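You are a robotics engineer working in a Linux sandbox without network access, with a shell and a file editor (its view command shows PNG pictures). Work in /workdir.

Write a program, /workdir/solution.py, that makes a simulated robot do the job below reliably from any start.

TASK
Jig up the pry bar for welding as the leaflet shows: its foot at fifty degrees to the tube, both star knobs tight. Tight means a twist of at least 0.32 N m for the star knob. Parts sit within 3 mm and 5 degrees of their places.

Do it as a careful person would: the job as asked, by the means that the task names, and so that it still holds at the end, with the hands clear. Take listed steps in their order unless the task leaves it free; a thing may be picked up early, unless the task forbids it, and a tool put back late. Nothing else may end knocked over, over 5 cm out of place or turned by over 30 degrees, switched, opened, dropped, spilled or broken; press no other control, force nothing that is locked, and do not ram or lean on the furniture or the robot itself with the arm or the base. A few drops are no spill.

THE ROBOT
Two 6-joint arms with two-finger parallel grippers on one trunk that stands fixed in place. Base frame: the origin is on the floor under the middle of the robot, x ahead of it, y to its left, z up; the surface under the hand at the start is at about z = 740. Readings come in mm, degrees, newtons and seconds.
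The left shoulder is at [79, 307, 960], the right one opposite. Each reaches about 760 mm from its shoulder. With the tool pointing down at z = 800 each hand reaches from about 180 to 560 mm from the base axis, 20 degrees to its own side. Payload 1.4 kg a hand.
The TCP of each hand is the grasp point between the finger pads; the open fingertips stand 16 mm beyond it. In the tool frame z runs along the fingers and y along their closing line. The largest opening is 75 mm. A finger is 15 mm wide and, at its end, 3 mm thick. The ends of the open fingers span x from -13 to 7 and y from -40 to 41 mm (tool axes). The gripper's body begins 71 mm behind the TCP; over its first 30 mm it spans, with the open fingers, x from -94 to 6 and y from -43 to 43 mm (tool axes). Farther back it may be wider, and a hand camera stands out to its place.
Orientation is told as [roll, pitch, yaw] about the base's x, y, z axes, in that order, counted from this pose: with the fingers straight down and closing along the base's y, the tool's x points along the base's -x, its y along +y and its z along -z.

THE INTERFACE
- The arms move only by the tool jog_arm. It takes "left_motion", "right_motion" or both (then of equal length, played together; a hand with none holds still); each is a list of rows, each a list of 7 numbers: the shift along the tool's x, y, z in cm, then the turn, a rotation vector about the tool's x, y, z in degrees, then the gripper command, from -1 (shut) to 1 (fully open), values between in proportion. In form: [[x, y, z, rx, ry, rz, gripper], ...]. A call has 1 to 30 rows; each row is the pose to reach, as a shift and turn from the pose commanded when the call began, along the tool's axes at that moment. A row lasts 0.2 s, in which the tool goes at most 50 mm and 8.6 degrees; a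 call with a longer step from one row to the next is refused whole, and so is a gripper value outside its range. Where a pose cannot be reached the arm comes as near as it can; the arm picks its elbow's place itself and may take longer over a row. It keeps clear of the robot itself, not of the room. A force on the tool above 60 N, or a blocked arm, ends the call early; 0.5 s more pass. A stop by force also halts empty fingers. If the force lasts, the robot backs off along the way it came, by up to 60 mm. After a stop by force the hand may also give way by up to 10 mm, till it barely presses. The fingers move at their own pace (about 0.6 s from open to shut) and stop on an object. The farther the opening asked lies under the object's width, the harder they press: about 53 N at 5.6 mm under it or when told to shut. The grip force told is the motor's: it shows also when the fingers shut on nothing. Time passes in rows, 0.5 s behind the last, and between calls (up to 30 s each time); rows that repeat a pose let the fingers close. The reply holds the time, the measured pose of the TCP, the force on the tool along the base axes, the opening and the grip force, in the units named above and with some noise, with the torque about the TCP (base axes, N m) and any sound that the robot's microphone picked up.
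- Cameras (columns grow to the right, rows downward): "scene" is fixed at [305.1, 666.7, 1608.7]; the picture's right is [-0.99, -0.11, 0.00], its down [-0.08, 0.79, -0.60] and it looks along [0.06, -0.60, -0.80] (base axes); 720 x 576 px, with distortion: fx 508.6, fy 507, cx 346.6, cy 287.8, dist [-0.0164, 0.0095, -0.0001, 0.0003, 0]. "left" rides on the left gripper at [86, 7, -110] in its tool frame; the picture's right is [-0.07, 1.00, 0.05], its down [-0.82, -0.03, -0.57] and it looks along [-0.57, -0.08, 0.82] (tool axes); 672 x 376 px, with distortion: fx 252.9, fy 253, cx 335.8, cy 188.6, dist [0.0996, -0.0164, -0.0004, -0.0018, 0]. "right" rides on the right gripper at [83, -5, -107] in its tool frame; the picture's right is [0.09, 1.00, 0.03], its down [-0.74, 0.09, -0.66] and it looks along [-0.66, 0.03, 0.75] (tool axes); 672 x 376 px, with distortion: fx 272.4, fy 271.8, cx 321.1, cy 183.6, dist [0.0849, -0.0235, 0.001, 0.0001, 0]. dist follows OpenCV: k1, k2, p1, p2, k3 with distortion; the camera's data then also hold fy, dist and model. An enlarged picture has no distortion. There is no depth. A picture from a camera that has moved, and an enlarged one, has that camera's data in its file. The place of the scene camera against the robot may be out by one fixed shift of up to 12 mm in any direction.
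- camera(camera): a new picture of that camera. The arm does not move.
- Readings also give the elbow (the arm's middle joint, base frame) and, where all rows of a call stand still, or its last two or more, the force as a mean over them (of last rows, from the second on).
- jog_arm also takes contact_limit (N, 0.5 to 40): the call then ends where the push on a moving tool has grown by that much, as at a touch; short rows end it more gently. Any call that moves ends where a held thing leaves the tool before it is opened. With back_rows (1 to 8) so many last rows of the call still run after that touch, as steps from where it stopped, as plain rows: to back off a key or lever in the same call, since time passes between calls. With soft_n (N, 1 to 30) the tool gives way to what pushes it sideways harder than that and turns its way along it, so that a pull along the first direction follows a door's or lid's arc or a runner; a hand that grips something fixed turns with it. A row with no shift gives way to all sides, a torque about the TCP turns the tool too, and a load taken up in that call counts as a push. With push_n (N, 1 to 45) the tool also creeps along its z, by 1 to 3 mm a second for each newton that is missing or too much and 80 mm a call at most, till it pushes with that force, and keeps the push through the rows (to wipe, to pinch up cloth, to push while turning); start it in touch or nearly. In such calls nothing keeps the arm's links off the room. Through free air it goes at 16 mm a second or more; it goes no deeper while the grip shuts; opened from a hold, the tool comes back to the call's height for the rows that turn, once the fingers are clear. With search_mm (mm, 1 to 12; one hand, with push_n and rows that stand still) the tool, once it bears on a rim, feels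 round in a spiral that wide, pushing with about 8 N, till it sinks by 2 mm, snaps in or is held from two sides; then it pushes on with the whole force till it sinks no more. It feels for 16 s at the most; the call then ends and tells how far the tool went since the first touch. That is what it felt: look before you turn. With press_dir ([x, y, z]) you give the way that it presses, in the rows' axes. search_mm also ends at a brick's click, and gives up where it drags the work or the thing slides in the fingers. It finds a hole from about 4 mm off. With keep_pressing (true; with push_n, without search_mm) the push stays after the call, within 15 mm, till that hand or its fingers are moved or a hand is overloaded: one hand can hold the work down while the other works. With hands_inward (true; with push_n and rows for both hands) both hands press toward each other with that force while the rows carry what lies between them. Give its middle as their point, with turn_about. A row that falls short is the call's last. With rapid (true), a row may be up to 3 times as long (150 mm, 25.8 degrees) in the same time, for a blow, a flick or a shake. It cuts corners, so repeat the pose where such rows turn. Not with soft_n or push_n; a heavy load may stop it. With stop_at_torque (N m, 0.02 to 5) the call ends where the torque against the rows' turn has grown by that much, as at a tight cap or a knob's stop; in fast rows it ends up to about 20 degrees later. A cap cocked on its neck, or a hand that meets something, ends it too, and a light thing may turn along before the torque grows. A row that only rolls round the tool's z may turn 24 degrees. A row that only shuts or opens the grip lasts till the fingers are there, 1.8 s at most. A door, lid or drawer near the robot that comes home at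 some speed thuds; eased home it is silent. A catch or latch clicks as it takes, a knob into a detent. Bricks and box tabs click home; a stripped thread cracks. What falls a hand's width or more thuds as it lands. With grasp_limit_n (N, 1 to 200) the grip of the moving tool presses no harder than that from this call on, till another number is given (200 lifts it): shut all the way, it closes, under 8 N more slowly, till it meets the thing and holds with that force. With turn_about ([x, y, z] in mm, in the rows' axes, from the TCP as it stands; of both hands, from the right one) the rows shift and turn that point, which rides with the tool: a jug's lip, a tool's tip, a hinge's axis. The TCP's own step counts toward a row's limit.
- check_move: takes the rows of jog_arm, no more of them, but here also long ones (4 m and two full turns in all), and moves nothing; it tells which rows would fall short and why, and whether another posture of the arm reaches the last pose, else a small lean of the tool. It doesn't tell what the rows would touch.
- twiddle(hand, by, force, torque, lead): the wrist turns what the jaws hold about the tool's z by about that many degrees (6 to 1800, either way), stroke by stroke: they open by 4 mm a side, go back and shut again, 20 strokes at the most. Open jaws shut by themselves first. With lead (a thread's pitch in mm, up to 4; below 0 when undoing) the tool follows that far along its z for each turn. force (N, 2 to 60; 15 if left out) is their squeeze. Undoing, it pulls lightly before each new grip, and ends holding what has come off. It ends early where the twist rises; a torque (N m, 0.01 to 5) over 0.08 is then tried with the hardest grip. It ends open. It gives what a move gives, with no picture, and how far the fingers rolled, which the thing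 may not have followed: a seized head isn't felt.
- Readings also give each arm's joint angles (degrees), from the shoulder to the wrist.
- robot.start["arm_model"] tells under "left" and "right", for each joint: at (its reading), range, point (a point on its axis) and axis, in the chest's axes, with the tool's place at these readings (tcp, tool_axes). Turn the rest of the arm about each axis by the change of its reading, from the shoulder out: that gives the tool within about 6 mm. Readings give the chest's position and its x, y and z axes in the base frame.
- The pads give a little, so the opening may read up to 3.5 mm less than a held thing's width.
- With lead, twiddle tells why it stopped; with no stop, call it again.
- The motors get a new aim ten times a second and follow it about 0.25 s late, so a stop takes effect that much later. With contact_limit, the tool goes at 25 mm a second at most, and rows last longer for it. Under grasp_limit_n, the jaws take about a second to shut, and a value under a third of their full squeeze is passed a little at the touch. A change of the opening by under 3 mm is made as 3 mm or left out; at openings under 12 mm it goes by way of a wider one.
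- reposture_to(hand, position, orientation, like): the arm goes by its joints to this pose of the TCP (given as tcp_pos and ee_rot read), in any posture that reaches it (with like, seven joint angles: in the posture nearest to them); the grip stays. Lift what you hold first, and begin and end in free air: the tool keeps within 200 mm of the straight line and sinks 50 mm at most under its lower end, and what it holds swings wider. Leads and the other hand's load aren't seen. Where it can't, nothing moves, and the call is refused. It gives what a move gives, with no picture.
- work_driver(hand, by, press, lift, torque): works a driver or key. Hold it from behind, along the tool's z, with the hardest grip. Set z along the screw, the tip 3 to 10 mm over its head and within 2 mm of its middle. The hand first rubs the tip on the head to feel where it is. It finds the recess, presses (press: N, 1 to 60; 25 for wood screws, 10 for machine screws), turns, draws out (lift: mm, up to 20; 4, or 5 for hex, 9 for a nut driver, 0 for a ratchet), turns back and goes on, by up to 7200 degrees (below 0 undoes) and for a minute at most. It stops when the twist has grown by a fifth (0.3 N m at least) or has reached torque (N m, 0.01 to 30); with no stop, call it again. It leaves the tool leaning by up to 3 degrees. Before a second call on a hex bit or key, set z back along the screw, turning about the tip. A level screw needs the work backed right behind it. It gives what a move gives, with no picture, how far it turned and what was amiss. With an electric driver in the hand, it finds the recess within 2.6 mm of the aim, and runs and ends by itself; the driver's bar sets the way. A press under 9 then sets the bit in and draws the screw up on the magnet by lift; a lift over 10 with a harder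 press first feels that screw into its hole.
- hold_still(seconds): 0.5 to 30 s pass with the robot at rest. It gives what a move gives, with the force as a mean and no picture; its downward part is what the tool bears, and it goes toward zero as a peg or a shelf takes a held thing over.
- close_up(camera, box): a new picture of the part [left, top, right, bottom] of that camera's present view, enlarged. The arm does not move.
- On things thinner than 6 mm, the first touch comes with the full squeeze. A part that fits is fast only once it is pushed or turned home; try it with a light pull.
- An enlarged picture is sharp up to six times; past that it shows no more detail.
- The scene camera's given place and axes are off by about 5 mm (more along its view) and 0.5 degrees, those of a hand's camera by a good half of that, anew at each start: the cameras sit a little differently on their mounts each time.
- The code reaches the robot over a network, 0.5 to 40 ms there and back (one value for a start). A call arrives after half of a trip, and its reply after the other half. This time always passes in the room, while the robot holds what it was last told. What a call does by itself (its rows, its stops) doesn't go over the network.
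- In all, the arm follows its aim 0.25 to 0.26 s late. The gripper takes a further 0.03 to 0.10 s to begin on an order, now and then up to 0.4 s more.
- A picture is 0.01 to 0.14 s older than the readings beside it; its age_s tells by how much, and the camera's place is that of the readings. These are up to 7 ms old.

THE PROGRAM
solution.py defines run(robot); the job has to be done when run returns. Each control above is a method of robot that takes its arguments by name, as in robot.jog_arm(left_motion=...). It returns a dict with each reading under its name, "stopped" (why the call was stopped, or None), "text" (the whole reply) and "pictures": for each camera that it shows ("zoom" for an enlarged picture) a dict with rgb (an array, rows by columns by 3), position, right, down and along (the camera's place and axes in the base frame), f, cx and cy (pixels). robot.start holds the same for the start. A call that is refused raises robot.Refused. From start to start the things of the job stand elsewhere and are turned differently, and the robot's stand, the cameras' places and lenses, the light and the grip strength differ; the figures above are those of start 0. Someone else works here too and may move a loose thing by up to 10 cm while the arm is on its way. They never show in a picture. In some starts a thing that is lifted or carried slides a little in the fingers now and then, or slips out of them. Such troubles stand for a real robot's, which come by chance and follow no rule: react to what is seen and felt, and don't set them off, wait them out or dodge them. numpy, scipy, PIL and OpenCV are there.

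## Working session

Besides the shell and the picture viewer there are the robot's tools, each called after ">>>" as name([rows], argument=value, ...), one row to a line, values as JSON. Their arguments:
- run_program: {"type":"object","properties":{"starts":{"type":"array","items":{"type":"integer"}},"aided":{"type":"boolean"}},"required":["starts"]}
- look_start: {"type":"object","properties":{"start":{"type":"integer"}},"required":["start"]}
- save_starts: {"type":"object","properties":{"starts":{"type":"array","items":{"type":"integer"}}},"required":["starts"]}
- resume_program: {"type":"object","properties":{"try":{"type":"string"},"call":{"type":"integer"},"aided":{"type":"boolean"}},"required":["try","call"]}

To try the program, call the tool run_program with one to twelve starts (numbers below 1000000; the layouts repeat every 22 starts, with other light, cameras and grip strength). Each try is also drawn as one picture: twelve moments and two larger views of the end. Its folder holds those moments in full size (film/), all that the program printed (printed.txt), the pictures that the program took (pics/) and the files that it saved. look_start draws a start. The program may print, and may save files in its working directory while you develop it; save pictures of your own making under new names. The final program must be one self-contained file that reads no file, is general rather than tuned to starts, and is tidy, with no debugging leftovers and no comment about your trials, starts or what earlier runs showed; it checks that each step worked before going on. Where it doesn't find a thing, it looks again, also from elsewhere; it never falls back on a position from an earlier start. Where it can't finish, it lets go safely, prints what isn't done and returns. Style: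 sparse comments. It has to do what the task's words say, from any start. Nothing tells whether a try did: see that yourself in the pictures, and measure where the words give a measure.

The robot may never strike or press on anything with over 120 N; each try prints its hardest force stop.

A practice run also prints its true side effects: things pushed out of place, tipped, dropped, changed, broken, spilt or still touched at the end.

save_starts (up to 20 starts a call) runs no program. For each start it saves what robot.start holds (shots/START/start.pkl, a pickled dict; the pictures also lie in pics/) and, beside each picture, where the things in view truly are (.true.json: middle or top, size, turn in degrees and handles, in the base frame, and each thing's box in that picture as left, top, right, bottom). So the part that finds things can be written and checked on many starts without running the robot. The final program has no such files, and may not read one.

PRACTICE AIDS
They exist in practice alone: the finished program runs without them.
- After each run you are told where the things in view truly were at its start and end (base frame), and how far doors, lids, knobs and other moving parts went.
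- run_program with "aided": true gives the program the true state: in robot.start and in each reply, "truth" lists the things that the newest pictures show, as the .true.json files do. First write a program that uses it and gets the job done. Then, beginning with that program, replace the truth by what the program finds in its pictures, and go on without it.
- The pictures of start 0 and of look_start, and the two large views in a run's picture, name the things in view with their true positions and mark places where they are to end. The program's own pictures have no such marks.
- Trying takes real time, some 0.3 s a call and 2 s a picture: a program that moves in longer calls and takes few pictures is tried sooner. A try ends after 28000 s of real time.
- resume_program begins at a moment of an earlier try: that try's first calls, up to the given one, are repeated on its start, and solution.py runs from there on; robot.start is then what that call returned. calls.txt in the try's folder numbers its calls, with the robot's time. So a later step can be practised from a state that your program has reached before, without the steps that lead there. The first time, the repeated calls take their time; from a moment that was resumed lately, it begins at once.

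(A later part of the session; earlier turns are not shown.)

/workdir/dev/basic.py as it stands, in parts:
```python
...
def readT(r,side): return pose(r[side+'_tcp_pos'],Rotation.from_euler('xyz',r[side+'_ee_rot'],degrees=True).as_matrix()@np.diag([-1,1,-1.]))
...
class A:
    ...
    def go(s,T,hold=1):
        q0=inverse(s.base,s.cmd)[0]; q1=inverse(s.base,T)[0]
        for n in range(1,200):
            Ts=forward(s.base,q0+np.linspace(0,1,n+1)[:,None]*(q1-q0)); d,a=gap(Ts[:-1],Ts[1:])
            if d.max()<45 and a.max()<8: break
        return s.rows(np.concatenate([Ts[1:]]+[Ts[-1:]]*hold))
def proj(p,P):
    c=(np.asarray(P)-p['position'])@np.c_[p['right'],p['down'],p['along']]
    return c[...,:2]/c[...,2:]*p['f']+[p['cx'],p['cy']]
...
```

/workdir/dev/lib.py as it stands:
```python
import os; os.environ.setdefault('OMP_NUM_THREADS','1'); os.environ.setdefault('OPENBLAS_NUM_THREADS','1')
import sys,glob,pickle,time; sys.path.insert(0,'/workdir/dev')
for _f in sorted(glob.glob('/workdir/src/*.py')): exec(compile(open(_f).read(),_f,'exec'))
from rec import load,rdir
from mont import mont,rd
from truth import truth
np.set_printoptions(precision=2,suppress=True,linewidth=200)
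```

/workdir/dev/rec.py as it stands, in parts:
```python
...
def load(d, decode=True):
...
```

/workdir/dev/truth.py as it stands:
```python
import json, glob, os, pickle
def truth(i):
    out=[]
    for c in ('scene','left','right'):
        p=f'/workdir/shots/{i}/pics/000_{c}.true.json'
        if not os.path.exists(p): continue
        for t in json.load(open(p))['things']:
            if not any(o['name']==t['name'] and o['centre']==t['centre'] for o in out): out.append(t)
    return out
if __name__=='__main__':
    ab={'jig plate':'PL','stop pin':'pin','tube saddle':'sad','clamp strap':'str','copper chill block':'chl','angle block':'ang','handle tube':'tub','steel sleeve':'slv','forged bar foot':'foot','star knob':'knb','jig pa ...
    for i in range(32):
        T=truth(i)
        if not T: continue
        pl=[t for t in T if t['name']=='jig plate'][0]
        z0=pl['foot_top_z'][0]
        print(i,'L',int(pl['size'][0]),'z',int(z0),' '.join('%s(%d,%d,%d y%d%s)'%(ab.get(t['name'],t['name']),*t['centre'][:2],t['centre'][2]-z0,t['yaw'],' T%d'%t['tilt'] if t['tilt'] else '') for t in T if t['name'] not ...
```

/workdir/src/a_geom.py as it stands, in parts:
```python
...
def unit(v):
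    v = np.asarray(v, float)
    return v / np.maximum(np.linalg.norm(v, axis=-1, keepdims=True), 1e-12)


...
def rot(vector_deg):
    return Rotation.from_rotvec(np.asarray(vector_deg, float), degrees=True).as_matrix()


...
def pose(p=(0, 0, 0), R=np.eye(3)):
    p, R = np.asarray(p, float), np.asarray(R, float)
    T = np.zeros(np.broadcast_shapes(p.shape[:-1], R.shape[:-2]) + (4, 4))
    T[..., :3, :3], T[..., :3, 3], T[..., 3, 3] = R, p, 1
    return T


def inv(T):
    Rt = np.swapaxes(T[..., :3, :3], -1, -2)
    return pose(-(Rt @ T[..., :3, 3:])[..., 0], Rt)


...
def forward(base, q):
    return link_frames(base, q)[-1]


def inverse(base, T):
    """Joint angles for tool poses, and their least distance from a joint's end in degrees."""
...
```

View /workdir/start0/pics/000_scene.png

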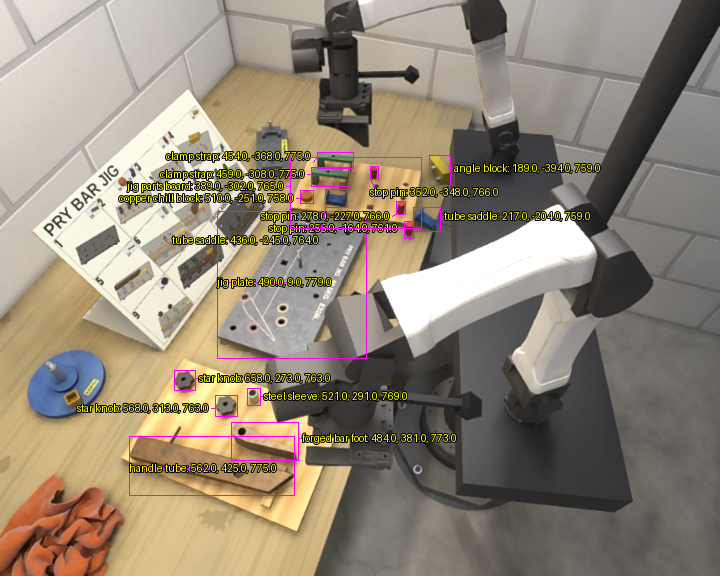

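```bash
cd /workdir && ls pics runs/001_start0/pics runs/007_start13/pics | head -150; cat dev/mont.py; cat dev/t1.py; python dev/truth.py | head -22; nproc; free -g; df -h /workdir
```

```text
pics:
leaf.png
m1.png
m2.png
ortho.png

runs/001_start0/pics:
000_left.json
000_left.png
000_right.json
000_right.png
000_scene.json
000_scene.png
001_zoom.json
001_zoom.png
002_zoom.json
002_zoom.png
003_zoom.json
003_zoom.png
004_zoom.json
004_zoom.png
005_zoom.json
005_zoom.png
006_zoom.json
006_zoom.png
007_zoom.json
007_zoom.png
008_zoom.json
008_zoom.png
009_zoom.json
009_zoom.png

runs/007_start13/pics:
000_left.json
000_left.png
000_right.json
000_right.png
000_scene.json
000_scene.png
004_zoom.json
004_zoom.png
005_zoom.json
005_zoom.png
006_zoom.json
006_zoom.png
007_zoom.json
007_zoom.png
008_zoom.json
008_zoom.png
009_zoom.json
009_zoom.png
010_zoom.json
010_zoom.png
011_zoom.json
011_zoom.png
012_zoom.json
012_zoom.png
013_zoom.json
013_zoom.png
014_zoom.json
014_zoom.png
015_zoom.json
015_zoom.png
016_zoom.json
016_zoom.png
017_zoom.json
017_zoom.png
018_zoom.json
018_zoom.png
021_zoom.json
021_zoom.png
023_zoom.json
023_zoom.png
026_zoom.json
026_zoom.png
028_zoom.json
028_zoom.png
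031_zoom.json
031_zoom.png
033_zoom.json
033_zoom.png
036_zoom.json
036_zoom.png
038_zoom.json
038_zoom.png
041_zoom.json
041_zoom.png
044_zoom.json
044_zoom.png
046_zoom.json
046_zoom.png
049_zoom.json
049_zoom.png
051_zoom.json
051_zoom.png
054_zoom.json
054_zoom.png
056_zoom.json
056_zoom.png
059_zoom.json
059_zoom.png
061_zoom.json
061_zoom.png
064_zoom.json
064_zoom.png
067_zoom.json
067_zoom.png
070_zoom.json
070_zoom.png
073_zoom.json
073_zoom.png
075_zoom.json
075_zoom.png
078_zoom.json
078_zoom.png
080_zoom.json
080_zoom.png
083_zoom.json
083_zoom.png
085_zoom.json
085_zoom.png
087_zoom.json
087_zoom.png
090_zoom.json
090_zoom.png
import sys, numpy as np, cv2, pickle
def mont(imgs, cols, path, scale=1.0):
    h = max(i.shape[0] for i in imgs); w = max(i.shape[1] for i in imgs)
    rows = (len(imgs)+cols-1)//cols
    M = np.zeros((rows*h, cols*w, 3), np.uint8)
    for k, i in enumerate(imgs):
        if i.ndim == 2: i = np.dstack([i]*3)
        M[(k//cols)*h:(k//cols)*h+i.shape[0], (k%cols)*w:(k%cols)*w+i.shape[1]] = i
    if scale != 1: M = cv2.resize(M, None, fx=scale, fy=scale, interpolation=cv2.INTER_AREA if scale<1 else cv2.INTER_CUBIC)
    cv2.imwrite(path, M[..., ::-1])
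def rd(p): return cv2.imread(p)[..., ::-1].copy()
if __name__ == '__main__':
    out, cols, scale = sys.argv[1], int(sys.argv[2]), float(sys.argv[3])
    mont([rd(p) for p in sys.argv[4:]], cols, out, scale)
from lib import *
import v0
t=time.time(); S=part_shapes(1.0); print(time.time()-t,{k:len(s.points) for k,s in S.items()})
ims=[]
for i in (0,2,17,16):
    v=v0.View(pickle.load(open(f'shots/{i}/start.pkl','rb'))['pictures']['scene']); im=v.rgb.copy()
    for c,_ in (SHELF+MAST).solids: cv2.polylines(im,[cv2.convexHull(v.project(c).astype(np.int32))],True,(255,0,0))
    cv2.polylines(im,[cv2.convexHull(v.project(box((-80,160),(-450,450),(893,))).astype(np.int32))],True,(0,255,0))
    ims.append(im[:,300:])
mont(ims,4,'pics/m1.png',.85)
L=load('runs/006_start0',False)
from basic import readT
last=L[0][2]; p=last['pictures']['left']; f=lambda p,l:(lambda C:np.r_[C[:3,3],rotvec(C)])(inv(readT(l,'left'))@pose(p['position'],np.c_[p['right'],p['down'],p['along']]))
print(f(p,last)); A=[]
for n,k,r in L:
    if n=='jog_arm': last=r
    if n=='close_up' and k['camera']=='left': A.append(f(r['pictures']['zoom'],last))
print(np.mean(A,0),np.std(A,0))
0 L 375 z 740 PL(490,9,39 y76) pin(278,-227,26 y38) pin(255,-164,21 y89) pin(352,-348,26 y-167) sad(217,-204,19 y-104 T28) str(459,-308,35 y-95) sad(436,-245,24 y85) str(454,-368,35 y-95) ang(189,-394,19 y-65 T90) tub(562,425,35 y173) foot(484,381,33 y160)
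1 L 398 z 746 PL(433,182,42 y-79) pin(404,-94,28 y9) pin(341,-161,23 y-157) pin(368,-276,23 y72) sad(335,-74,21 y-77 T28) str(611,-135,37 y-82) sad(572,-76,26 y98) str(670,-185,23 y-116 T23) ang(502,-202,25 y-82) tub(354,560,35 y-169) foot(249,342,31 y-115 T15)
2 L 386 z 740 PL(406,227,40 y-88) pin(392,-165,26 y83) pin(336,-236,21 y-1) pin(304,-84,21 y147) sad(487,15,13 y-87 T90) str(585,-125,35 y-89) sad(556,-62,25 y85) str(637,-169,14 y-96 T15) ang(440,-268,15 y172 T90) tub(320,619,32 y14) foot(273,492,32 y-37)
3 L 387 z 739 PL(433,184,40 y-98) pin(313,-40,22 y-128) pin(247,-51,22 y-47) pin(237,-242,22 y-161) sad(360,-105,25 y101) str(485,-145,36 y-79) sad(445,-89,25 y101) str(497,-207,36 y-79) ang(382,-215,24 y-79) tub(457,596,32 y-3) foot(338,477,32 y18)
4 L 369 z 750 PL(533,104,39 y-87) pin(322,-174,21 y170) pin(435,-328,21 y11) pin(628,-323,21 y39) sad(470,-161,24 y69) str(545,-262,34 y-115) sad(545,-196,24 y65) str(534,-373,10 y-46 T90) ang(427,-259,23 y-115) tub(579,497,32 y-16) foot(518,450,32 y-8)
5 L 371 z 747 PL(506,42,39 y179) pin(316,-214,21 y-76) pin(377,-114,21 y-148) pin(571,-143,21 y37) sad(308,-322,19 y80) str(569,-284,35 y-99) sad(551,-220,24 y81) str(559,-344,35 y-99) ang(454,-313,23 y-101) tub(587,469,33 y-179) foot(484,373,32 y126)
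6 L 386 z 731 PL(492,226,40 y-176) pin(443,104,9 y-167 T90) pin(389,60,21 y-89) pin(480,-154,21 y-77) sad(500,33,25 y103) str(627,-2,35 y-77) sad(584,53,25 y103) str(704,-93,11 y-51 T55) ang(528,-76,24 y-77) tub(384,707,35 y7) foot(301,588,34 y-61)
7 L 373 z 740 PL(541,54,39 y-94) pin(475,-152,9 y-11 T90) pin(679,-383,21 y89) pin(421,-141,9 y18 T90) sad(476,-211,24 y82) str(577,-287,35 y-98) sad(559,-223,24 y82) str(580,-367,14 y-154 T15) ang(405,-390,16 y-18 T24) tub(541,456,32 y164) foot(516,318,32 y101)
8 L 386 z 744 PL(460,-6,40 y-99) pin(252,-235,21 y118) pin(303,-159,9 y170 T90) pin(455,-490,9 y166 T90) sad(374,-260,25 y-109) str(471,-349,35 y-104) sad(458,-281,25 y76) str(456,-410,35 y-104) ang(311,-442,19 y-25 T47) tub(577,362,34 y170) foot(400,280,33 y53)
9 L 386 z 730 PL(517,119,41 y-89) pin(424,-126,22 y26) pin(483,-119,22 y115) pin(524,-125,22 y-140) sad(469,-192,25 y95) str(608,-282,22 y-27 T23) sad(556,-185,25 y-79) str(565,-324,37 y-176 T17) ang(348,-311,18 y95 T12) tub(518,531,35 y167) foot(429,397,34 y-3)
10 L 388 z 747 PL(525,102,41 y-74) pin(554,-112,22 y-104) pin(469,-279,27 y-169) pin(504,-137,22 y-129) sad(394,-163,20 y2) str(649,-204,36 y-63) sad(594,-161,25 y117) str(677,-261,36 y-63) ang(443,-376,16 y-48 T24) tub(366,471,34 y179) foot(292,310,33 y79)
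11 L 399 z 738 PL(466,38,43 y94) pin(569,-404,10 y-111 T90) sad(229,-353,20 y105) str(528,-321,16 y-113 T15) sad(476,-236,26 y66) str(451,-367,37 y-114) ang(312,-396,21 y-1 T90) tub(510,422,35 y1) foot(373,316,35 y137)
12 L 390 z 739 PL(403,225,41 y-89) pin(286,-116,22 y56) pin(342,-221,22 y180) pin(594,-162,22 y97) sad(288,-236,20 y179) str(270,537,36 y97) sad(307,477,26 y5) str(263,600,36 y97) ang(378,600,25 y97) tub(512,-114,35 y94) foot(394,-66,34 y9)
13 L 384 z 743 PL(497,126,40 y-77) pin(414,-140,26 y-176) pin(701,-190,21 y168) pin(547,-87,9 y159 T90) sad(491,-146,24 y176) str(605,-212,35 y-91) sad(577,-149,24 y89) str(667,-318,10 y5 T90) ang(491,-258,23 y-91) tub(431,498,29 y31 T3) foot(329,373,33 y179)
14 L 380 z 733 PL(515,20,40 y-103) pin(614,-359,9 y79 T90) pin(481,-198,9 y176 T90) pin(320,-415,21 y98) sad(445,-469,13 y-82 T90) str(498,-339,35 y-103) sad(484,-272,24 y77) str(484,-399,35 y-103) ang(378,-362,23 y-103) tub(593,406,34 y-168) foot(498,328,33 y169)
15 L 413 z 734 PL(532,15,43 y80) pin(291,-196,41 y47) pin(270,-332,41 y38) pin(332,-156,23 y-180) sad(602,-435,21 y-122 T28) str(507,-317,38 y-100) sad(488,-246,27 y80) str(496,-383,38 y-100) ang(379,-349,25 y-100) tub(554,430,32 y18) foot(445,323,34 y162)
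16 L 399 z 740 PL(535,84,42 y-103) pin(289,-321,22 y178) pin(352,-125,22 y-11) pin(301,-254,22 y-162) sad(316,-179,20 y-163) str(472,-193,37 y-13) sad(402,-208,26 y167) str(535,-208,37 y-13) ang(496,-319,25 y-13) tub(611,494,35 y160) foot(483,399,34 y60)
17 L 371 z 749 PL(458,80,39 y-85) pin(348,-185,21 y171) pin(676,-238,21 y-61) pin(371,-341,21 y97) sad(460,-137,13 y-67 T90) str(587,-251,34 y-79) sad(548,-197,24 y101) str(648,-302,14 y-93 T15) ang(488,-318,23 y-79) tub(360,467,34 y-176) foot(319,363,33 y141)
18 L 414 z 745 PL(529,26,43 y-122) pin(282,-168,28 y0 T90) pin(187,-393,10 y-9 T90) pin(260,-188,28 y165 T90) sad(345,-202,27 y-116) str(431,-312,38 y-120) sad(428,-241,27 y-114) str(403,-372,38 y-122) ang(296,-312,25 y-114) tub(724,375,34 y171) foot(537,306,34 y63)
20 L 397 z 734 PL(519,258,41 y180) pin(412,-87,27 y141) pin(405,-8,22 y175) pin(386,-161,22 y82) sad(486,-58,26 y-151) str(652,-46,24 y-94 T26) sad(567,-20,26 y115) str(649,-124,36 y-65) ang(538,-161,25 y-65) tub(503,600,34 y4) foot(455,447,34 y16)
21 L 384 z 733 PL(393,225,40 y-82) pin(445,17,9 y-175 T90) pin(281,-177,21 y151) pin(403,-4,21 y11) sad(405,-57,25 y102) str(531,-94,35 y-78) sad(490,-39,25 y102) str(557,-185,14 y-35 T35) ang(431,-165,24 y-78) tub(357,638,33 y-1) foot(240,506,33 y155)
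22 L 375 z 740 PL(490,9,39 y76) pin(278,-227,26 y38) pin(255,-164,21 y89) pin(352,-348,26 y-168) sad(217,-204,19 y-104 T28) str(459,-308,35 y-95) sad(436,-245,24 y85) str(454,-368,35 y-95) ang(189,-390,19 y-66 T90) tub(562,425,35 y173) foot(484,381,33 y160)
2
               total        used        free      shared  buff/cache   available
Mem:               3           0           3           0           0           3
Swap:              0           0           0
Filesystem      Size  Used Avail Use% Mounted on
/dev/vda        252G  2.0G   80G   3% /
```

View /workdir/pics/leaf.png

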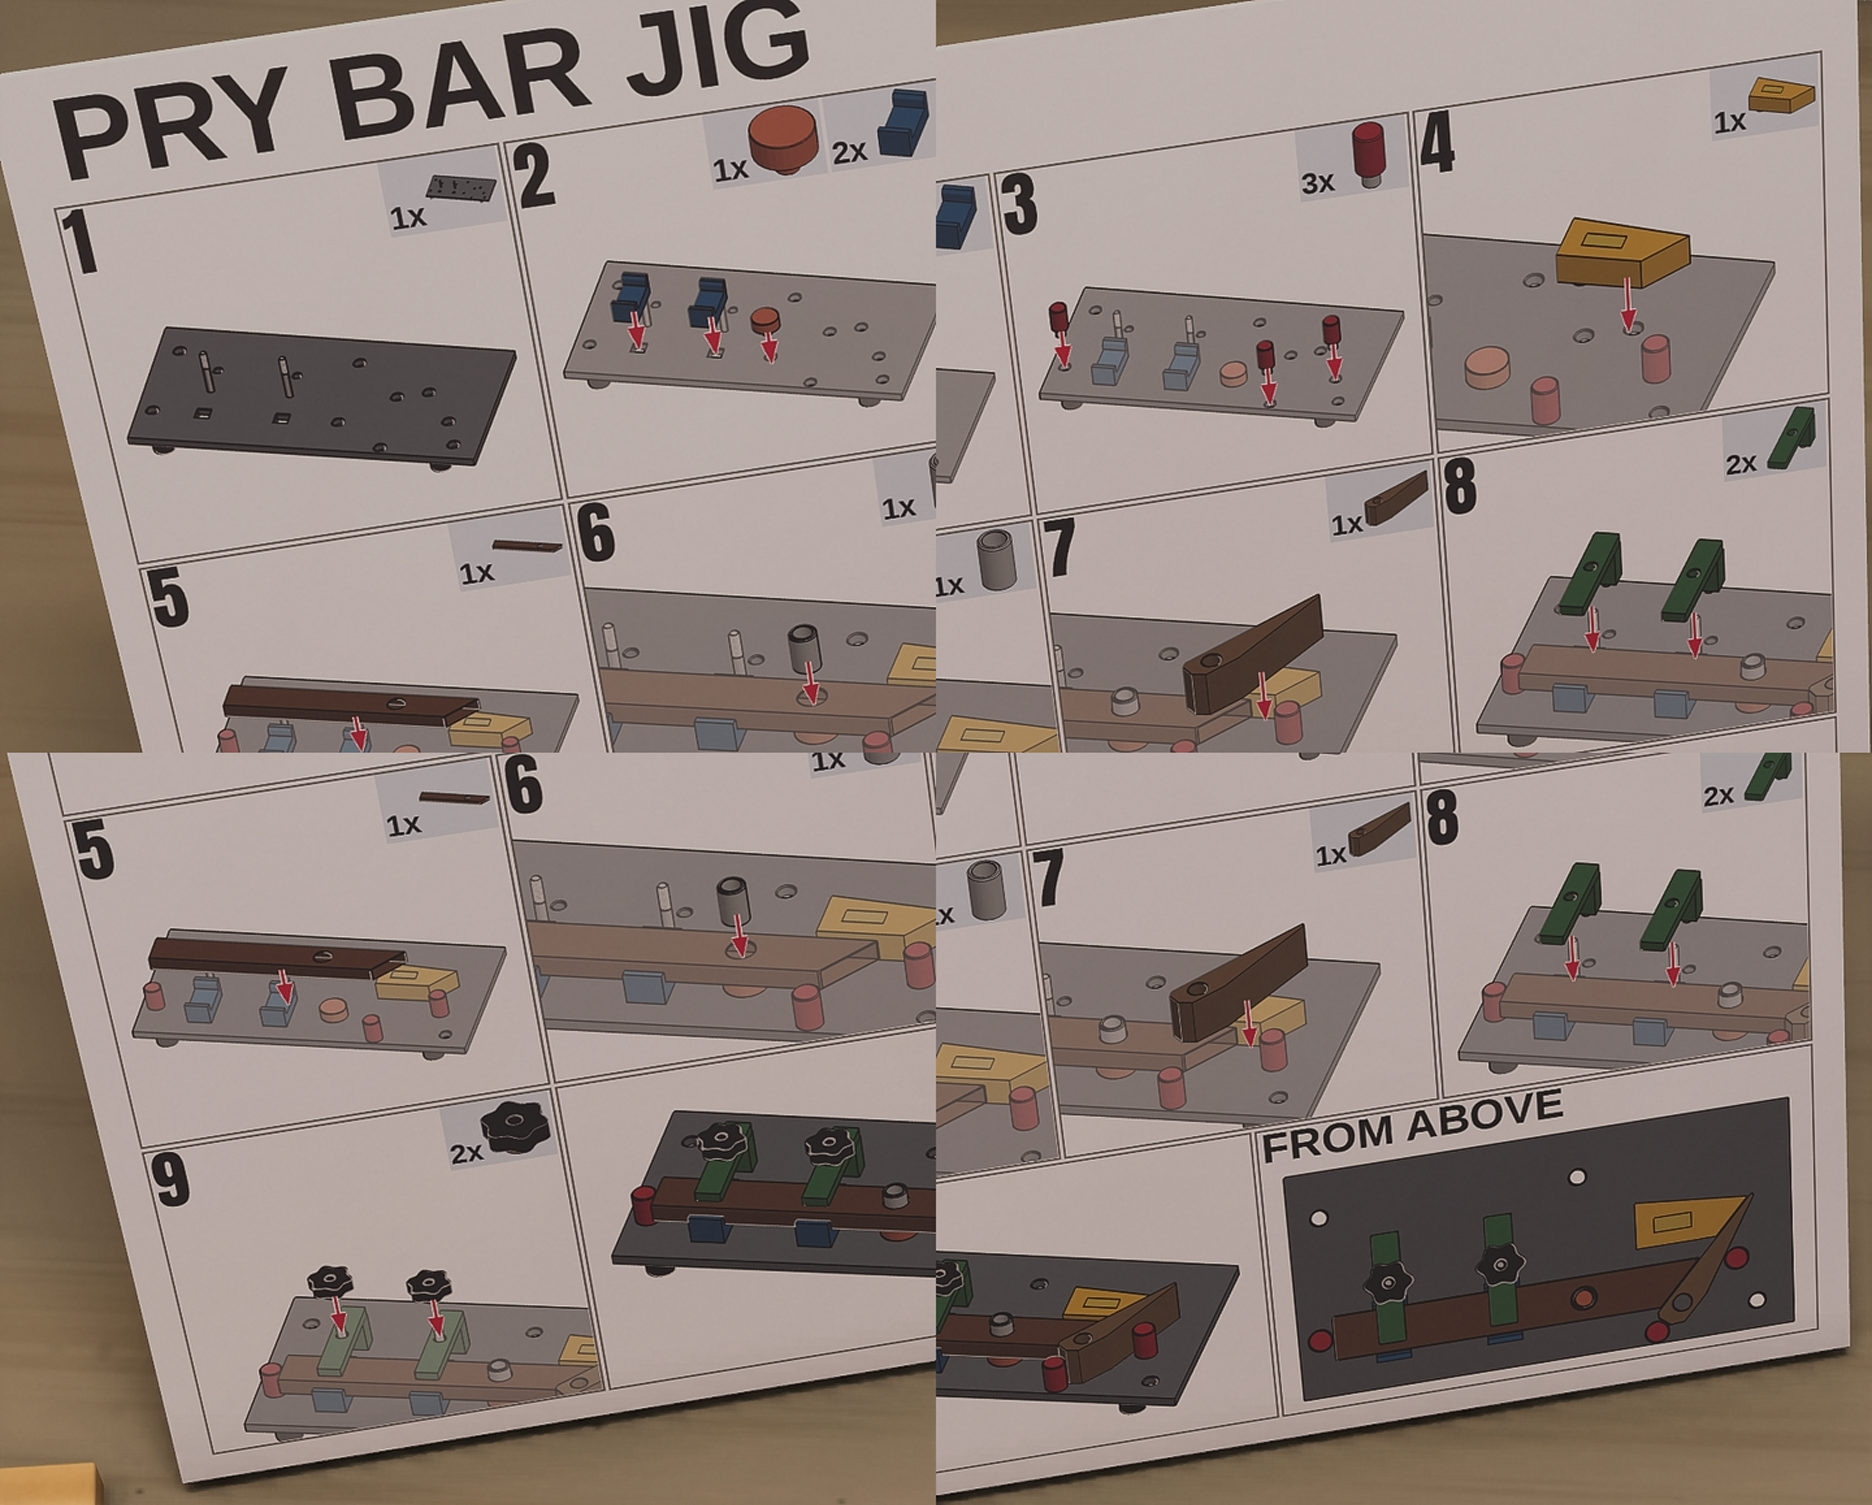

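```bash
cd /workdir && ls runs/007_start13/pics/*zoom.png | wc -l && python dev/mont.py pics/m1.png 5 0.45 $(ls runs/007_start13/pics/0{04,05,06,07,08,09,10,11,12,13,14,15,16,17,18}_zoom.png) && python dev/mont.py pics/m2.png 4 0.6 $(ls runs/007_start13/pics/*_zoom.png | tail -n +16 | awk 'NR%2==1' | head -28)
```

```text
43
```

View /workdir/pics/m1.png

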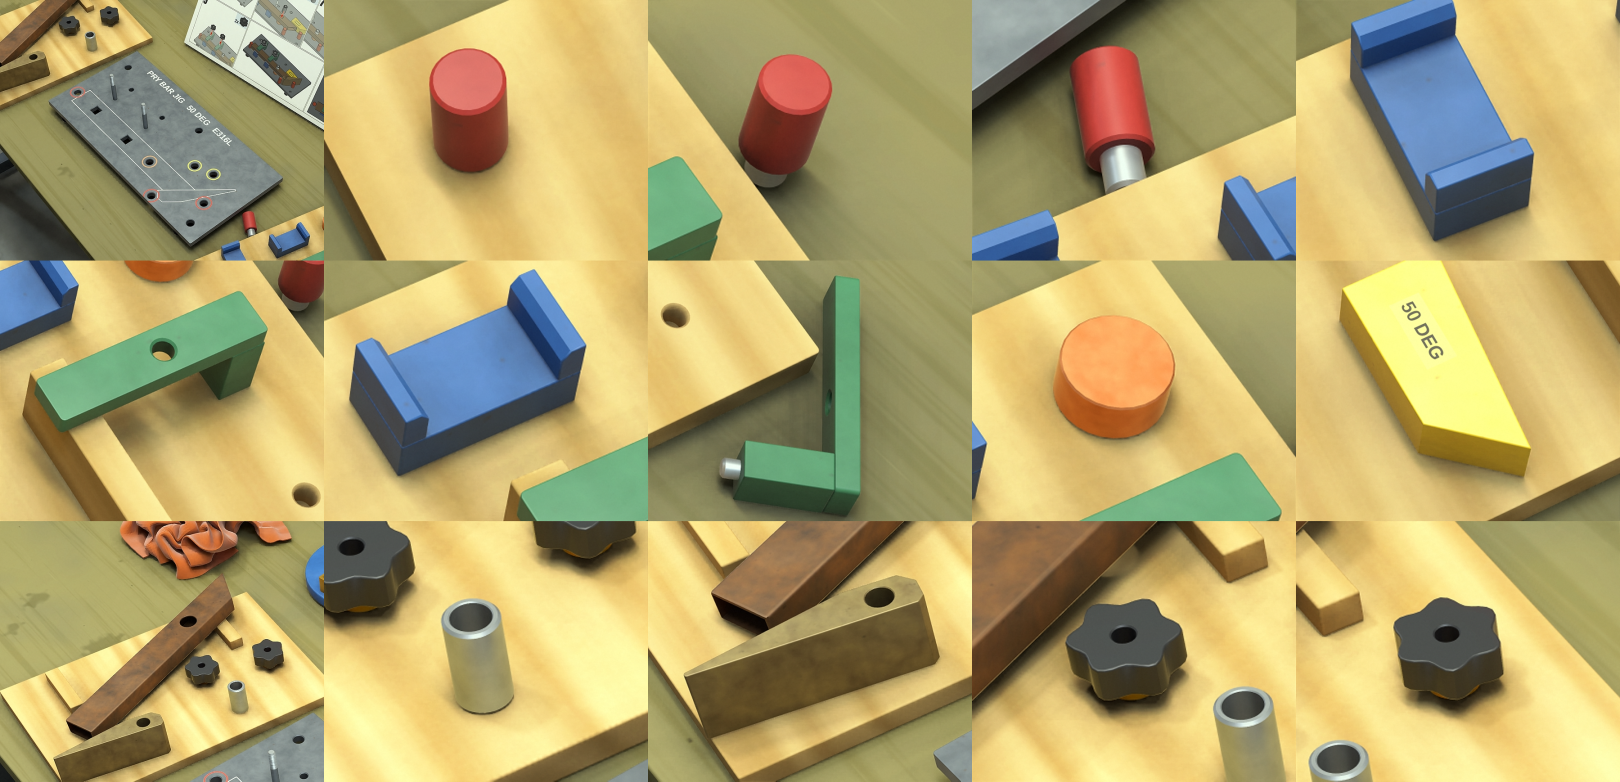

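View /workdir/pics/m2.png

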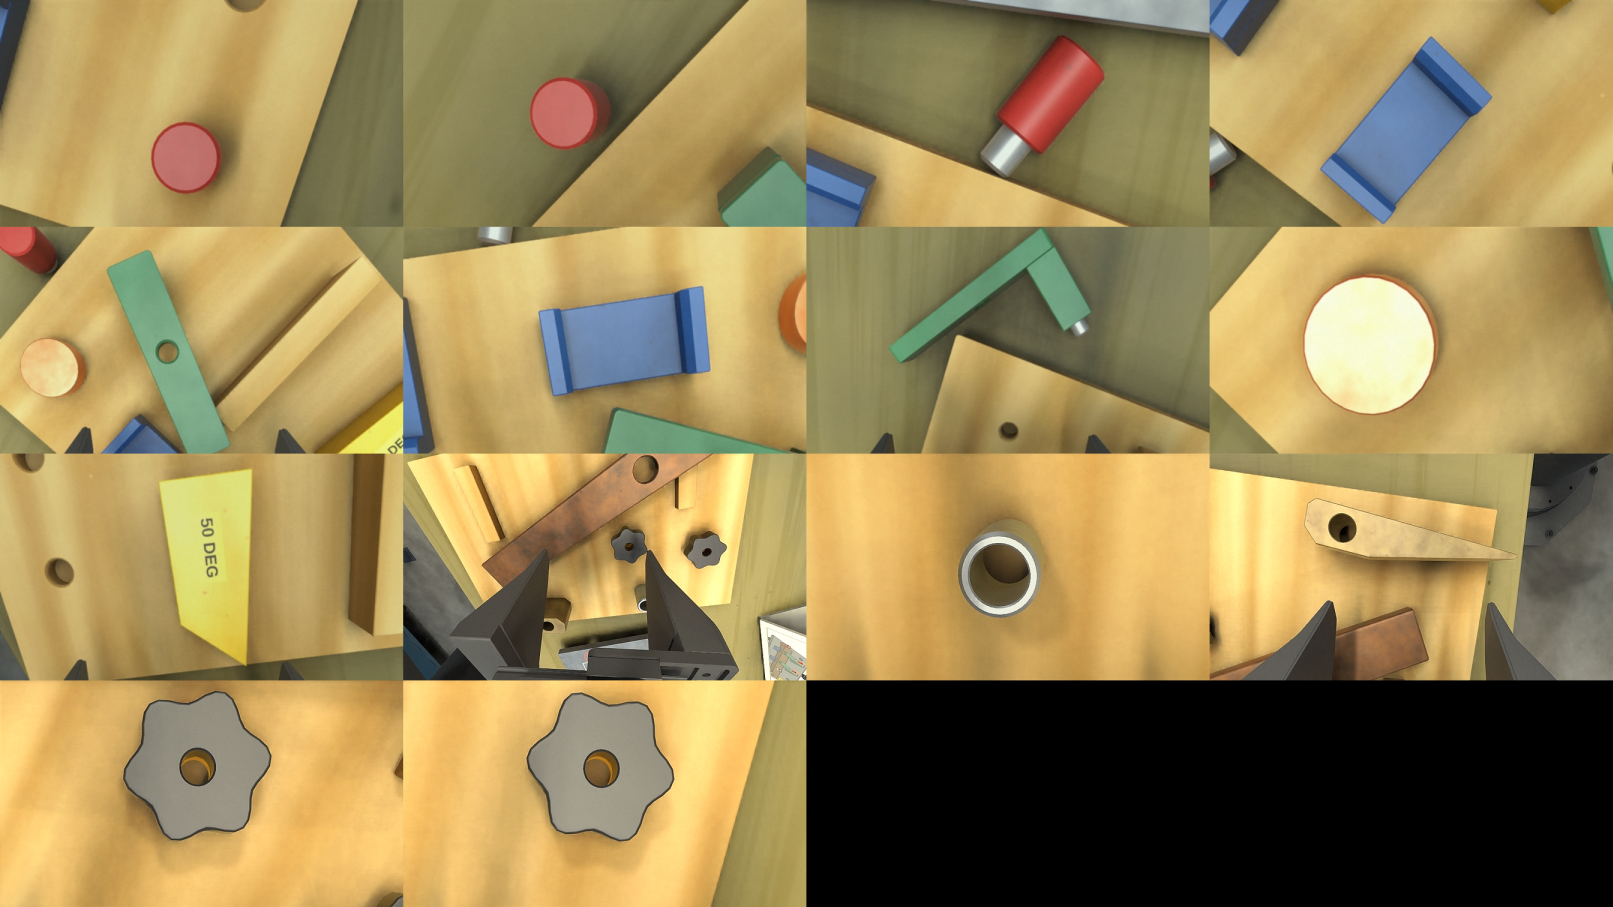

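```bash
cd /workdir && cat > solution.py <<'EOF'
import sys; sys.path.insert(0,'/workdir/dev')
from basic import *
def frame(p,z,x):
    z=unit(z); y=unit(np.cross(z,x)); return pose(p,np.c_[np.cross(y,z),y,z])
def run(robot):
    L=A(robot,'left'); R=A(robot,'right'); P=np.array([380,0,950.]); log=open('log.txt','w')
    for name,zl,xl,zr,xr in (('facing crossed',(0,-1,0),(0,0,1),(0,1,0),(1,0,0)),('facing same',(0,-1,0),(0,0,1),(0,1,0),(0,0,1)),
                             ('right angle crossed',(0,-1,-1),(0,-1,1),(0,1,-1),(1,0,0)),('right angle both x',(0,-1,-1),(1,0,0),(0,1,-1),(1,0,0))):
        TL=frame(P,zl,xl); TR=frame(P,zr,xr); back=pose((0,0,-90))
        print(name,inverse(L.base,TL),inverse(R.base,TR@back),file=log)
        R.g=-.1; L.g=-.45
        R.go(TR@back); L.go(TL)
        for d in (50,60,70,80,90,100):
            r=robot.check_move(right_motion=[[0,0,d/10,0,0,0,R.g]])
            print('  tcp gap',90-d,r['text'][:300].replace('\n',' | '),file=log)
        L.go(TL@back)
    log.close()
EOF
```

```text
(no output)
```

>>> run_program(starts=[9], aided=true)

```text
start 9: the program ran to its end; ended at 49 s after 41 calls; force stops 0; side effects: jig plate is still touched; picture: runs/009_start9/film.png
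truly, at the start (base frame, mm): jig plate middle [517.0, 119.0, 771.0], turned -89.0 degrees; stop pin middle [424.0, -126.0, 752.0], turned 26.0 degrees; stop pin middle [483.0, -119.0, 752.0], turned 115.0 degrees; stop pin middle [524.0, -125.0, 752.0], turned -140.0 degrees; tube saddle middle [469.0, -192.0, 755.0], turned 95.0 degrees; clamp strap middle [608.0, -282.0, 752.0], turned -27.0 degrees; tube saddle middle [556.0, -185.0, 755.0], turned -79.0 degrees; clamp strap middle [565.0, -324.0, 767.0], turned -176.0 degrees; copper chill block middle [633.0, -178.0, 749.0], turned -72.0 degrees; angle block middle [348.0, -311.0, 748.0], turned 95.0 degrees; handle tube middle [518.0, 531.0, 765.0], turned 167.0 degrees; steel sleeve middle [582.0, 395.0, 759.0], turned 96.0 degrees; forged bar foot middle [429.0, 397.0, 764.0], turned -3.0 degrees; star knob middle [564.0, 431.0, 753.0], turned 37.0 degrees; star knob middle [648.0, 435.0, 753.0], turned -87.0 degrees; bar parts board middle [522.0, 452.0, 743.0], turned -98.0 degrees
truly, at the end (base frame, mm): jig plate middle [542.0, 101.0, 771.0], turned -89.0 degrees; stop pin middle [424.0, -126.0, 752.0], turned 26.0 degrees; stop pin middle [483.0, -119.0, 752.0], turned 115.0 degrees; stop pin middle [524.0, -125.0, 752.0], turned -140.0 degrees; tube saddle middle [469.0, -192.0, 755.0], turned 95.0 degrees; clamp strap middle [608.0, -282.0, 752.0], turned -27.0 degrees; tube saddle middle [556.0, -185.0, 755.0], turned -79.0 degrees; clamp strap middle [565.0, -324.0, 767.0], turned -176.0 degrees; copper chill block middle [633.0, -178.0, 749.0], turned -72.0 degrees; angle block middle [348.0, -311.0, 748.0], turned 95.0 degrees; handle tube middle [518.0, 531.0, 765.0], turned 167.0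 degrees; steel sleeve middle [582.0, 395.0, 759.0], turned 96.0 degrees; forged bar foot middle [429.0, 397.0, 764.0], turned -3.0 degrees; star knob middle [564.0, 431.0, 753.0], turned 37.0 degrees; star knob middle [648.0, 435.0, 753.0], turned -87.0 degrees; jig parts board middle [518.0, -251.0, 756.0], turned -85.0 degrees
```

```bash
cd /workdir && cat $(ls -d runs/* | tail -1)/log.txt
```

```text
facing crossed (array([-22.67578185,  44.33890542, 133.71125267, -88.05015809,
        67.32421815, 180.        ]), np.float64(-62.0)) (array([  8.99714342,  27.52007579, 151.66984609, -89.18992188,
       -81.00285658, -90.        ]), np.float64(-1.1899218815252937))
  tcp gap 40 every row is in reach
  tcp gap 30 every row is in reach
  tcp gap 20 every row is in reach
  tcp gap 10 every row is in reach
  tcp gap 0 every row is in reach
  tcp gap -10 every row is in reach
facing same (array([-22.67578185,  44.33890542, 133.71125267, -88.05015809,
        67.32421815, 180.        ]), np.float64(-62.0)) (array([  7.77635176,  42.90211093, 139.59790938, -92.50002032,
       -82.22364824, 180.        ]), np.float64(-62.0))
  tcp gap 40 every row is in reach
  tcp gap 30 every row is in reach
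  tcp gap 20 every row is in reach
  tcp gap 10 every row is in reach
  tcp gap 0 every row is in reach
  tcp gap -10 every row is in reach
right angle crossed (array([ -25.30470301,   16.94355838,  112.17165082,   27.74137366,
         39.73651973, -123.76818062]), np.float64(-5.768180618045903)) (array([  23.28321373,    0.47005749,  108.73625381,   49.22597078,
        -40.50554074, -148.67675002]), np.float64(-30.67675001662016))
  tcp gap 40 every row is in reach
  tcp gap 30 every row is in reach
  tcp gap 20 every row is in reach
  tcp gap 10 every row is in reach
  tcp gap 0 every row is in reach
  tcp gap -10 every row is in reach
right angle both x (array([-33.4606787 ,   8.48983508, 115.86145592,  26.77792361,
        36.15090727, 136.93456839]), np.float64(-18.934568393832507)) (array([  23.28321373,    0.47005749,  108.73625381,   49.22597078,
        -40.50554074, -148.67675002]), np.float64(-30.67675001662016))
  tcp gap 40 every row is in reach
  tcp gap 30 every row is in reach
  tcp gap 20 every row is in reach
  tcp gap 10 every row is in reach
  tcp gap 0 every row is in reach
  tcp gap -10 every row is in reach
```

```bash
cd /workdir && cat > solution.py <<'EOF'
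import sys; sys.path.insert(0,'/workdir/dev')
from basic import *
def run(robot):
    L=A(robot,'left'); R=A(robot,'right'); log=open('log.txt','w'); rng=np.random.default_rng(0); sc=robot.start['pictures']['scene']
    back=pose((0,0,-90))
    for name,rel in (('facing crossed',rot([0,180,0])@rot([0,0,90])),('right angle crossed',rot([0,-110,0])@rot([0,0,90])),('right angle parallel',rot([0,125,0])@rot([0,0,180])),('side',rot([100,0,0]))):
        N=60000; TL=pose(np.array([400,0,1000])+rng.uniform(-1,1,(N,3))*[80,60,40],Rotation.random(N,random_state=1).as_matrix()); TR=TL@pose(R=rel)
        m=np.min([inverse(L.base,TL)[1],inverse(L.base,TL@back)[1],inverse(R.base,TR)[1],inverse(R.base,TR@back)[1]],0)-100*np.maximum(np.maximum(TL[:,2,2],TR[:,2,2])-.1,0)
        i=m.argmax(); TL,TR=TL[i],TR[i]; print(name,m[i],file=log)
        if m[i]<3: continue
        R.g=0; L.g=0
        R.go(forward(R.base,[-30,0,100,60,0,0])); L.go(TL@back); R.go(TR@back); L.go(TL)
        for d in (40,25,15,5):
            r=R.go(TR@pose((0,0,-d)))
            print('  tcp gap',d,(inv(readT(r,'right'))@readT(r,'left'))[:3,3].round(1),r['stopped'],[k for k in r if 'left_' not in k and 'right_' not in k],file=log)
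        u=proj(sc,TL[:3,3]); robot.close_up(camera='scene',box=[max(0,u[0]-100),max(0,u[1]-80),min(720,u[0]+100),min(576,u[1]+80)])
        R.go(TR@back); L.go(TL@back)
    log.close()
EOF
```

```text
(no output)
```

>>> run_program(starts=[9], aided=true)

```text
start 9: the program ran to its end; ended at 57 s after 33 calls; force stops 0; side effects: none; picture: runs/010_start9/film.png
truly, at the start (base frame, mm): jig plate middle [517.0, 119.0, 771.0], turned -89.0 degrees; stop pin middle [424.0, -126.0, 752.0], turned 26.0 degrees; stop pin middle [483.0, -119.0, 752.0], turned 115.0 degrees; stop pin middle [524.0, -125.0, 752.0], turned -140.0 degrees; tube saddle middle [469.0, -192.0, 755.0], turned 95.0 degrees; clamp strap middle [608.0, -282.0, 752.0], turned -27.0 degrees; tube saddle middle [556.0, -185.0, 755.0], turned -79.0 degrees; clamp strap middle [565.0, -324.0, 767.0], turned -176.0 degrees; copper chill block middle [633.0, -178.0, 749.0], turned -72.0 degrees; angle block middle [348.0, -311.0, 748.0], turned 95.0 degrees; handle tube middle [518.0, 531.0, 765.0], turned 167.0 degrees; steel sleeve middle [582.0, 395.0, 759.0], turned 96.0 degrees; forged bar foot middle [429.0, 397.0, 764.0], turned -3.0 degrees; star knob middle [564.0, 431.0, 753.0], turned 37.0 degrees; star knob middle [648.0, 435.0, 753.0], turned -87.0 degrees; bar parts board middle [522.0, 452.0, 743.0], turned -98.0 degrees
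truly, at the end (base frame, mm): jig plate middle [517.0, 119.0, 771.0], turned -89.0 degrees; stop pin middle [424.0, -126.0, 752.0], turned 26.0 degrees; stop pin middle [483.0, -119.0, 752.0], turned 115.0 degrees; stop pin middle [524.0, -125.0, 752.0], turned -140.0 degrees; tube saddle middle [469.0, -192.0, 755.0], turned 95.0 degrees; clamp strap middle [608.0, -282.0, 752.0], turned -27.0 degrees; tube saddle middle [556.0, -185.0, 755.0], turned -79.0 degrees; clamp strap middle [565.0, -324.0, 767.0], turned -176.0 degrees; copper chill block middle [633.0, -178.0, 749.0], turned -72.0 degrees; angle block middle [348.0, -311.0, 748.0], turned 95.0 degrees; handle tube middle [518.0, 531.0, 765.0], turned 167.0 degrees; steel sleeve middle [582.0, 395.0, 759.0], turned 96.0 degrees; forged bar foot middle [429.0, 397.0, 764.0], turned -3.0 degrees; star knob middle [564.0, 431.0, 753.0], turned 37.0 degrees; star knob middle [648.0, 435.0, 753.0], turned -87.0 degrees; jig parts board middle [518.0, -251.0, 756.0], turned -85.0 degrees
```

```bash
cd /workdir && d=$(ls -d runs/* | tail -1); cat $d/log.txt; python dev/mont.py pics/m1.png 4 0.5 $d/pics/*zoom.png
```

```text
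facing crossed 5.747648848780713
  tcp gap 40 [-1.4 -0.  41.1] None ['stopped', 'text', 'time', "right joints allow a turn about the tool's z of", 'chest position', 'chest axes', 'truth', 'pictures']
  tcp gap 25 [-1.6 -0.7 25.6] None ['stopped', 'text', 'time', "right joints allow a turn about the tool's z of", 'chest position', 'chest axes', 'truth', 'pictures']
  tcp gap 15 [-2.1  0.1 16.8] None ['stopped', 'text', 'time', "right joints allow a turn about the tool's z of", 'chest position', 'chest axes', 'truth', 'pictures']
  tcp gap 5 [-2.5  1.1 12.5] None ['stopped', 'text', 'time', "right joints allow a turn about the tool's z of", 'chest position', 'chest axes', 'truth', 'pictures']
right angle crossed 36.01491288690673
  tcp gap 40 [ 0.   0.6 38.3] None ['stopped', 'text', 'time', "right joints allow a turn about the tool's z of", 'chest position', 'chest axes', 'truth', 'pictures']
  tcp gap 25 [ 0.5  0.1 24.1] None ['stopped', 'text', 'time', "right joints allow a turn about the tool's z of", 'chest position', 'chest axes', 'truth', 'pictures']
  tcp gap 15 [ 2.  -0.  14.4] None ['stopped', 'text', 'time', "right joints allow a turn about the tool's z of", 'chest position', 'chest axes', 'truth', 'pictures']
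  tcp gap 5 [ 1.9 -0.   4.3] None ['stopped', 'text', 'time', "right joints allow a turn about the tool's z of", 'chest position', 'chest axes', 'truth', 'pictures']
right angle parallel 39.040662703955775
  tcp gap 40 [ 0.2  0.8 40.7] None ['stopped', 'text', 'time', "right joints allow a turn about the tool's z of", 'chest position', 'chest axes', 'truth', 'pictures']
  tcp gap 25 [-0.8 -0.7 25.7] None ['stopped', 'text', 'time', "right joints allow a turn about the tool's z of", 'chest position', 'chest axes', 'truth', 'pictures']
  tcp gap 15 [-1.  -1.  16.8] None ['stopped', 'text', 'time', "right joints allow a turn about the tool's z of", 'chest position', 'chest axes', 'truth', 'pictures']
  tcp gap 5 [-0.6 -2.7  8.5] None ['stopped', 'text', 'time', "right joints allow a turn about the tool's z of", 'chest position', 'chest axes', 'truth', 'pictures']
side 1.9626790907940688
```

View /workdir/pics/m1.png

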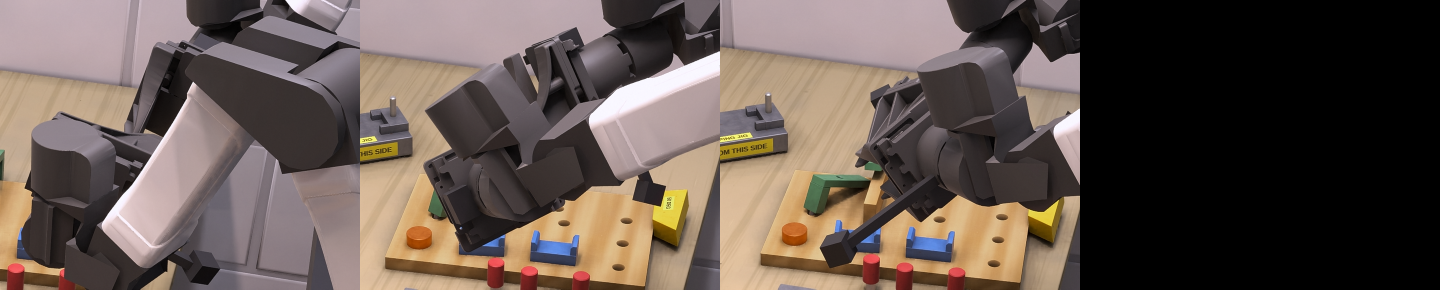

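```bash
cd /workdir; python dev/mont.py pics/m1.png 6 0.44 $(for i in 1 2 3 4 5 6 7 8 9 10 11 12 13 14 15 16 17 18 20 21 23 24 25 26; do echo shots/$i/pics/000_scene.png; done); python - <<'EOF'
import pickle,numpy as np
for i in range(32):
    if i==19: continue
    s=pickle.load(open(f'/workdir/shots/{i}/start.pkl','rb')); p=s['pictures']['scene']; print(i,np.round(p['position']).astype(int),int(p['f']),p['rgb'].shape[:2],end='; ')
print([k for k in s], [k for k in p])
EOF
```

```text
0 [ 305  667 1609] 508 (576, 720); 1 [  43   52 1878] 736 (576, 720); 2 [-639 1166 1895] 767 (576, 720); 3 [ 183  778 1642] 513 (576, 720); 4 [ 382  622 1717] 453 (576, 720); 5 [ 300  683 1626] 508 (576, 720); 6 [   7  784 1671] 524 (576, 720); 7 [ 157  738 1999] 708 (576, 720); 8 [ 327 1032 2225] 767 (576, 720); 9 [ 223 1164 1638] 759 (576, 720); 10 [ 531 -579 1718] 610 (576, 720); 11 [ 424 1363 1982] 782 (576, 720); 12 [ -10  581 1702] 483 (576, 720); 13 [ 215 -586 1633] 576 (576, 720); 14 [ 216  863 1901] 708 (576, 720); 15 [ 174  532 1734] 536 (576, 720); 16 [ 280  202 1848] 601 (576, 720); 17 [-548  918 2098] 744 (576, 720); 18 [ 492  969 1879] 755 (576, 720); 20 [  79   80 2208] 747 (576, 720); 21 [ 156  174 1890] 601 (576, 720); 22 [ 408  626 1654] 471 (576, 720); 23 [-276  545 2000] 790 (576, 720); 24 [-353  459 2006] 767 (576, 720); 25 [  71  936 1514] 654 (576, 720); 26 [ 355  754 1591] 495 (576, 720); 27 [ -18 1153 2136] 767 (576, 720); 28 [-418 1067 1594] 774 (576, 720); 29 [ 142  912 1846] 730 (576, 720); 30 [ 242  262 1795] 577 (576, 720); 31 [ 130 1186 1567] 759 (576, 720); ['stopped', 'text', 'time', 'left_tcp_pos', 'left_ee_rot', 'left_force', 'left_ft_torque', 'left_width', 'left_gripper_force', 'left_joint angles', 'left_elbow', 'right_tcp_pos', 'right_ee_rot', 'right_force',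 'right_ft_torque', 'right_width', 'right_gripper_force', 'right_joint angles', 'right_elbow', 'chest position', 'chest axes', 'pictures', 'arm_model'] ['position', 'right', 'down', 'along', 'f', 'cx', 'cy', 'fy', 'dist', 'model', 'age_s', 'rgb']
```

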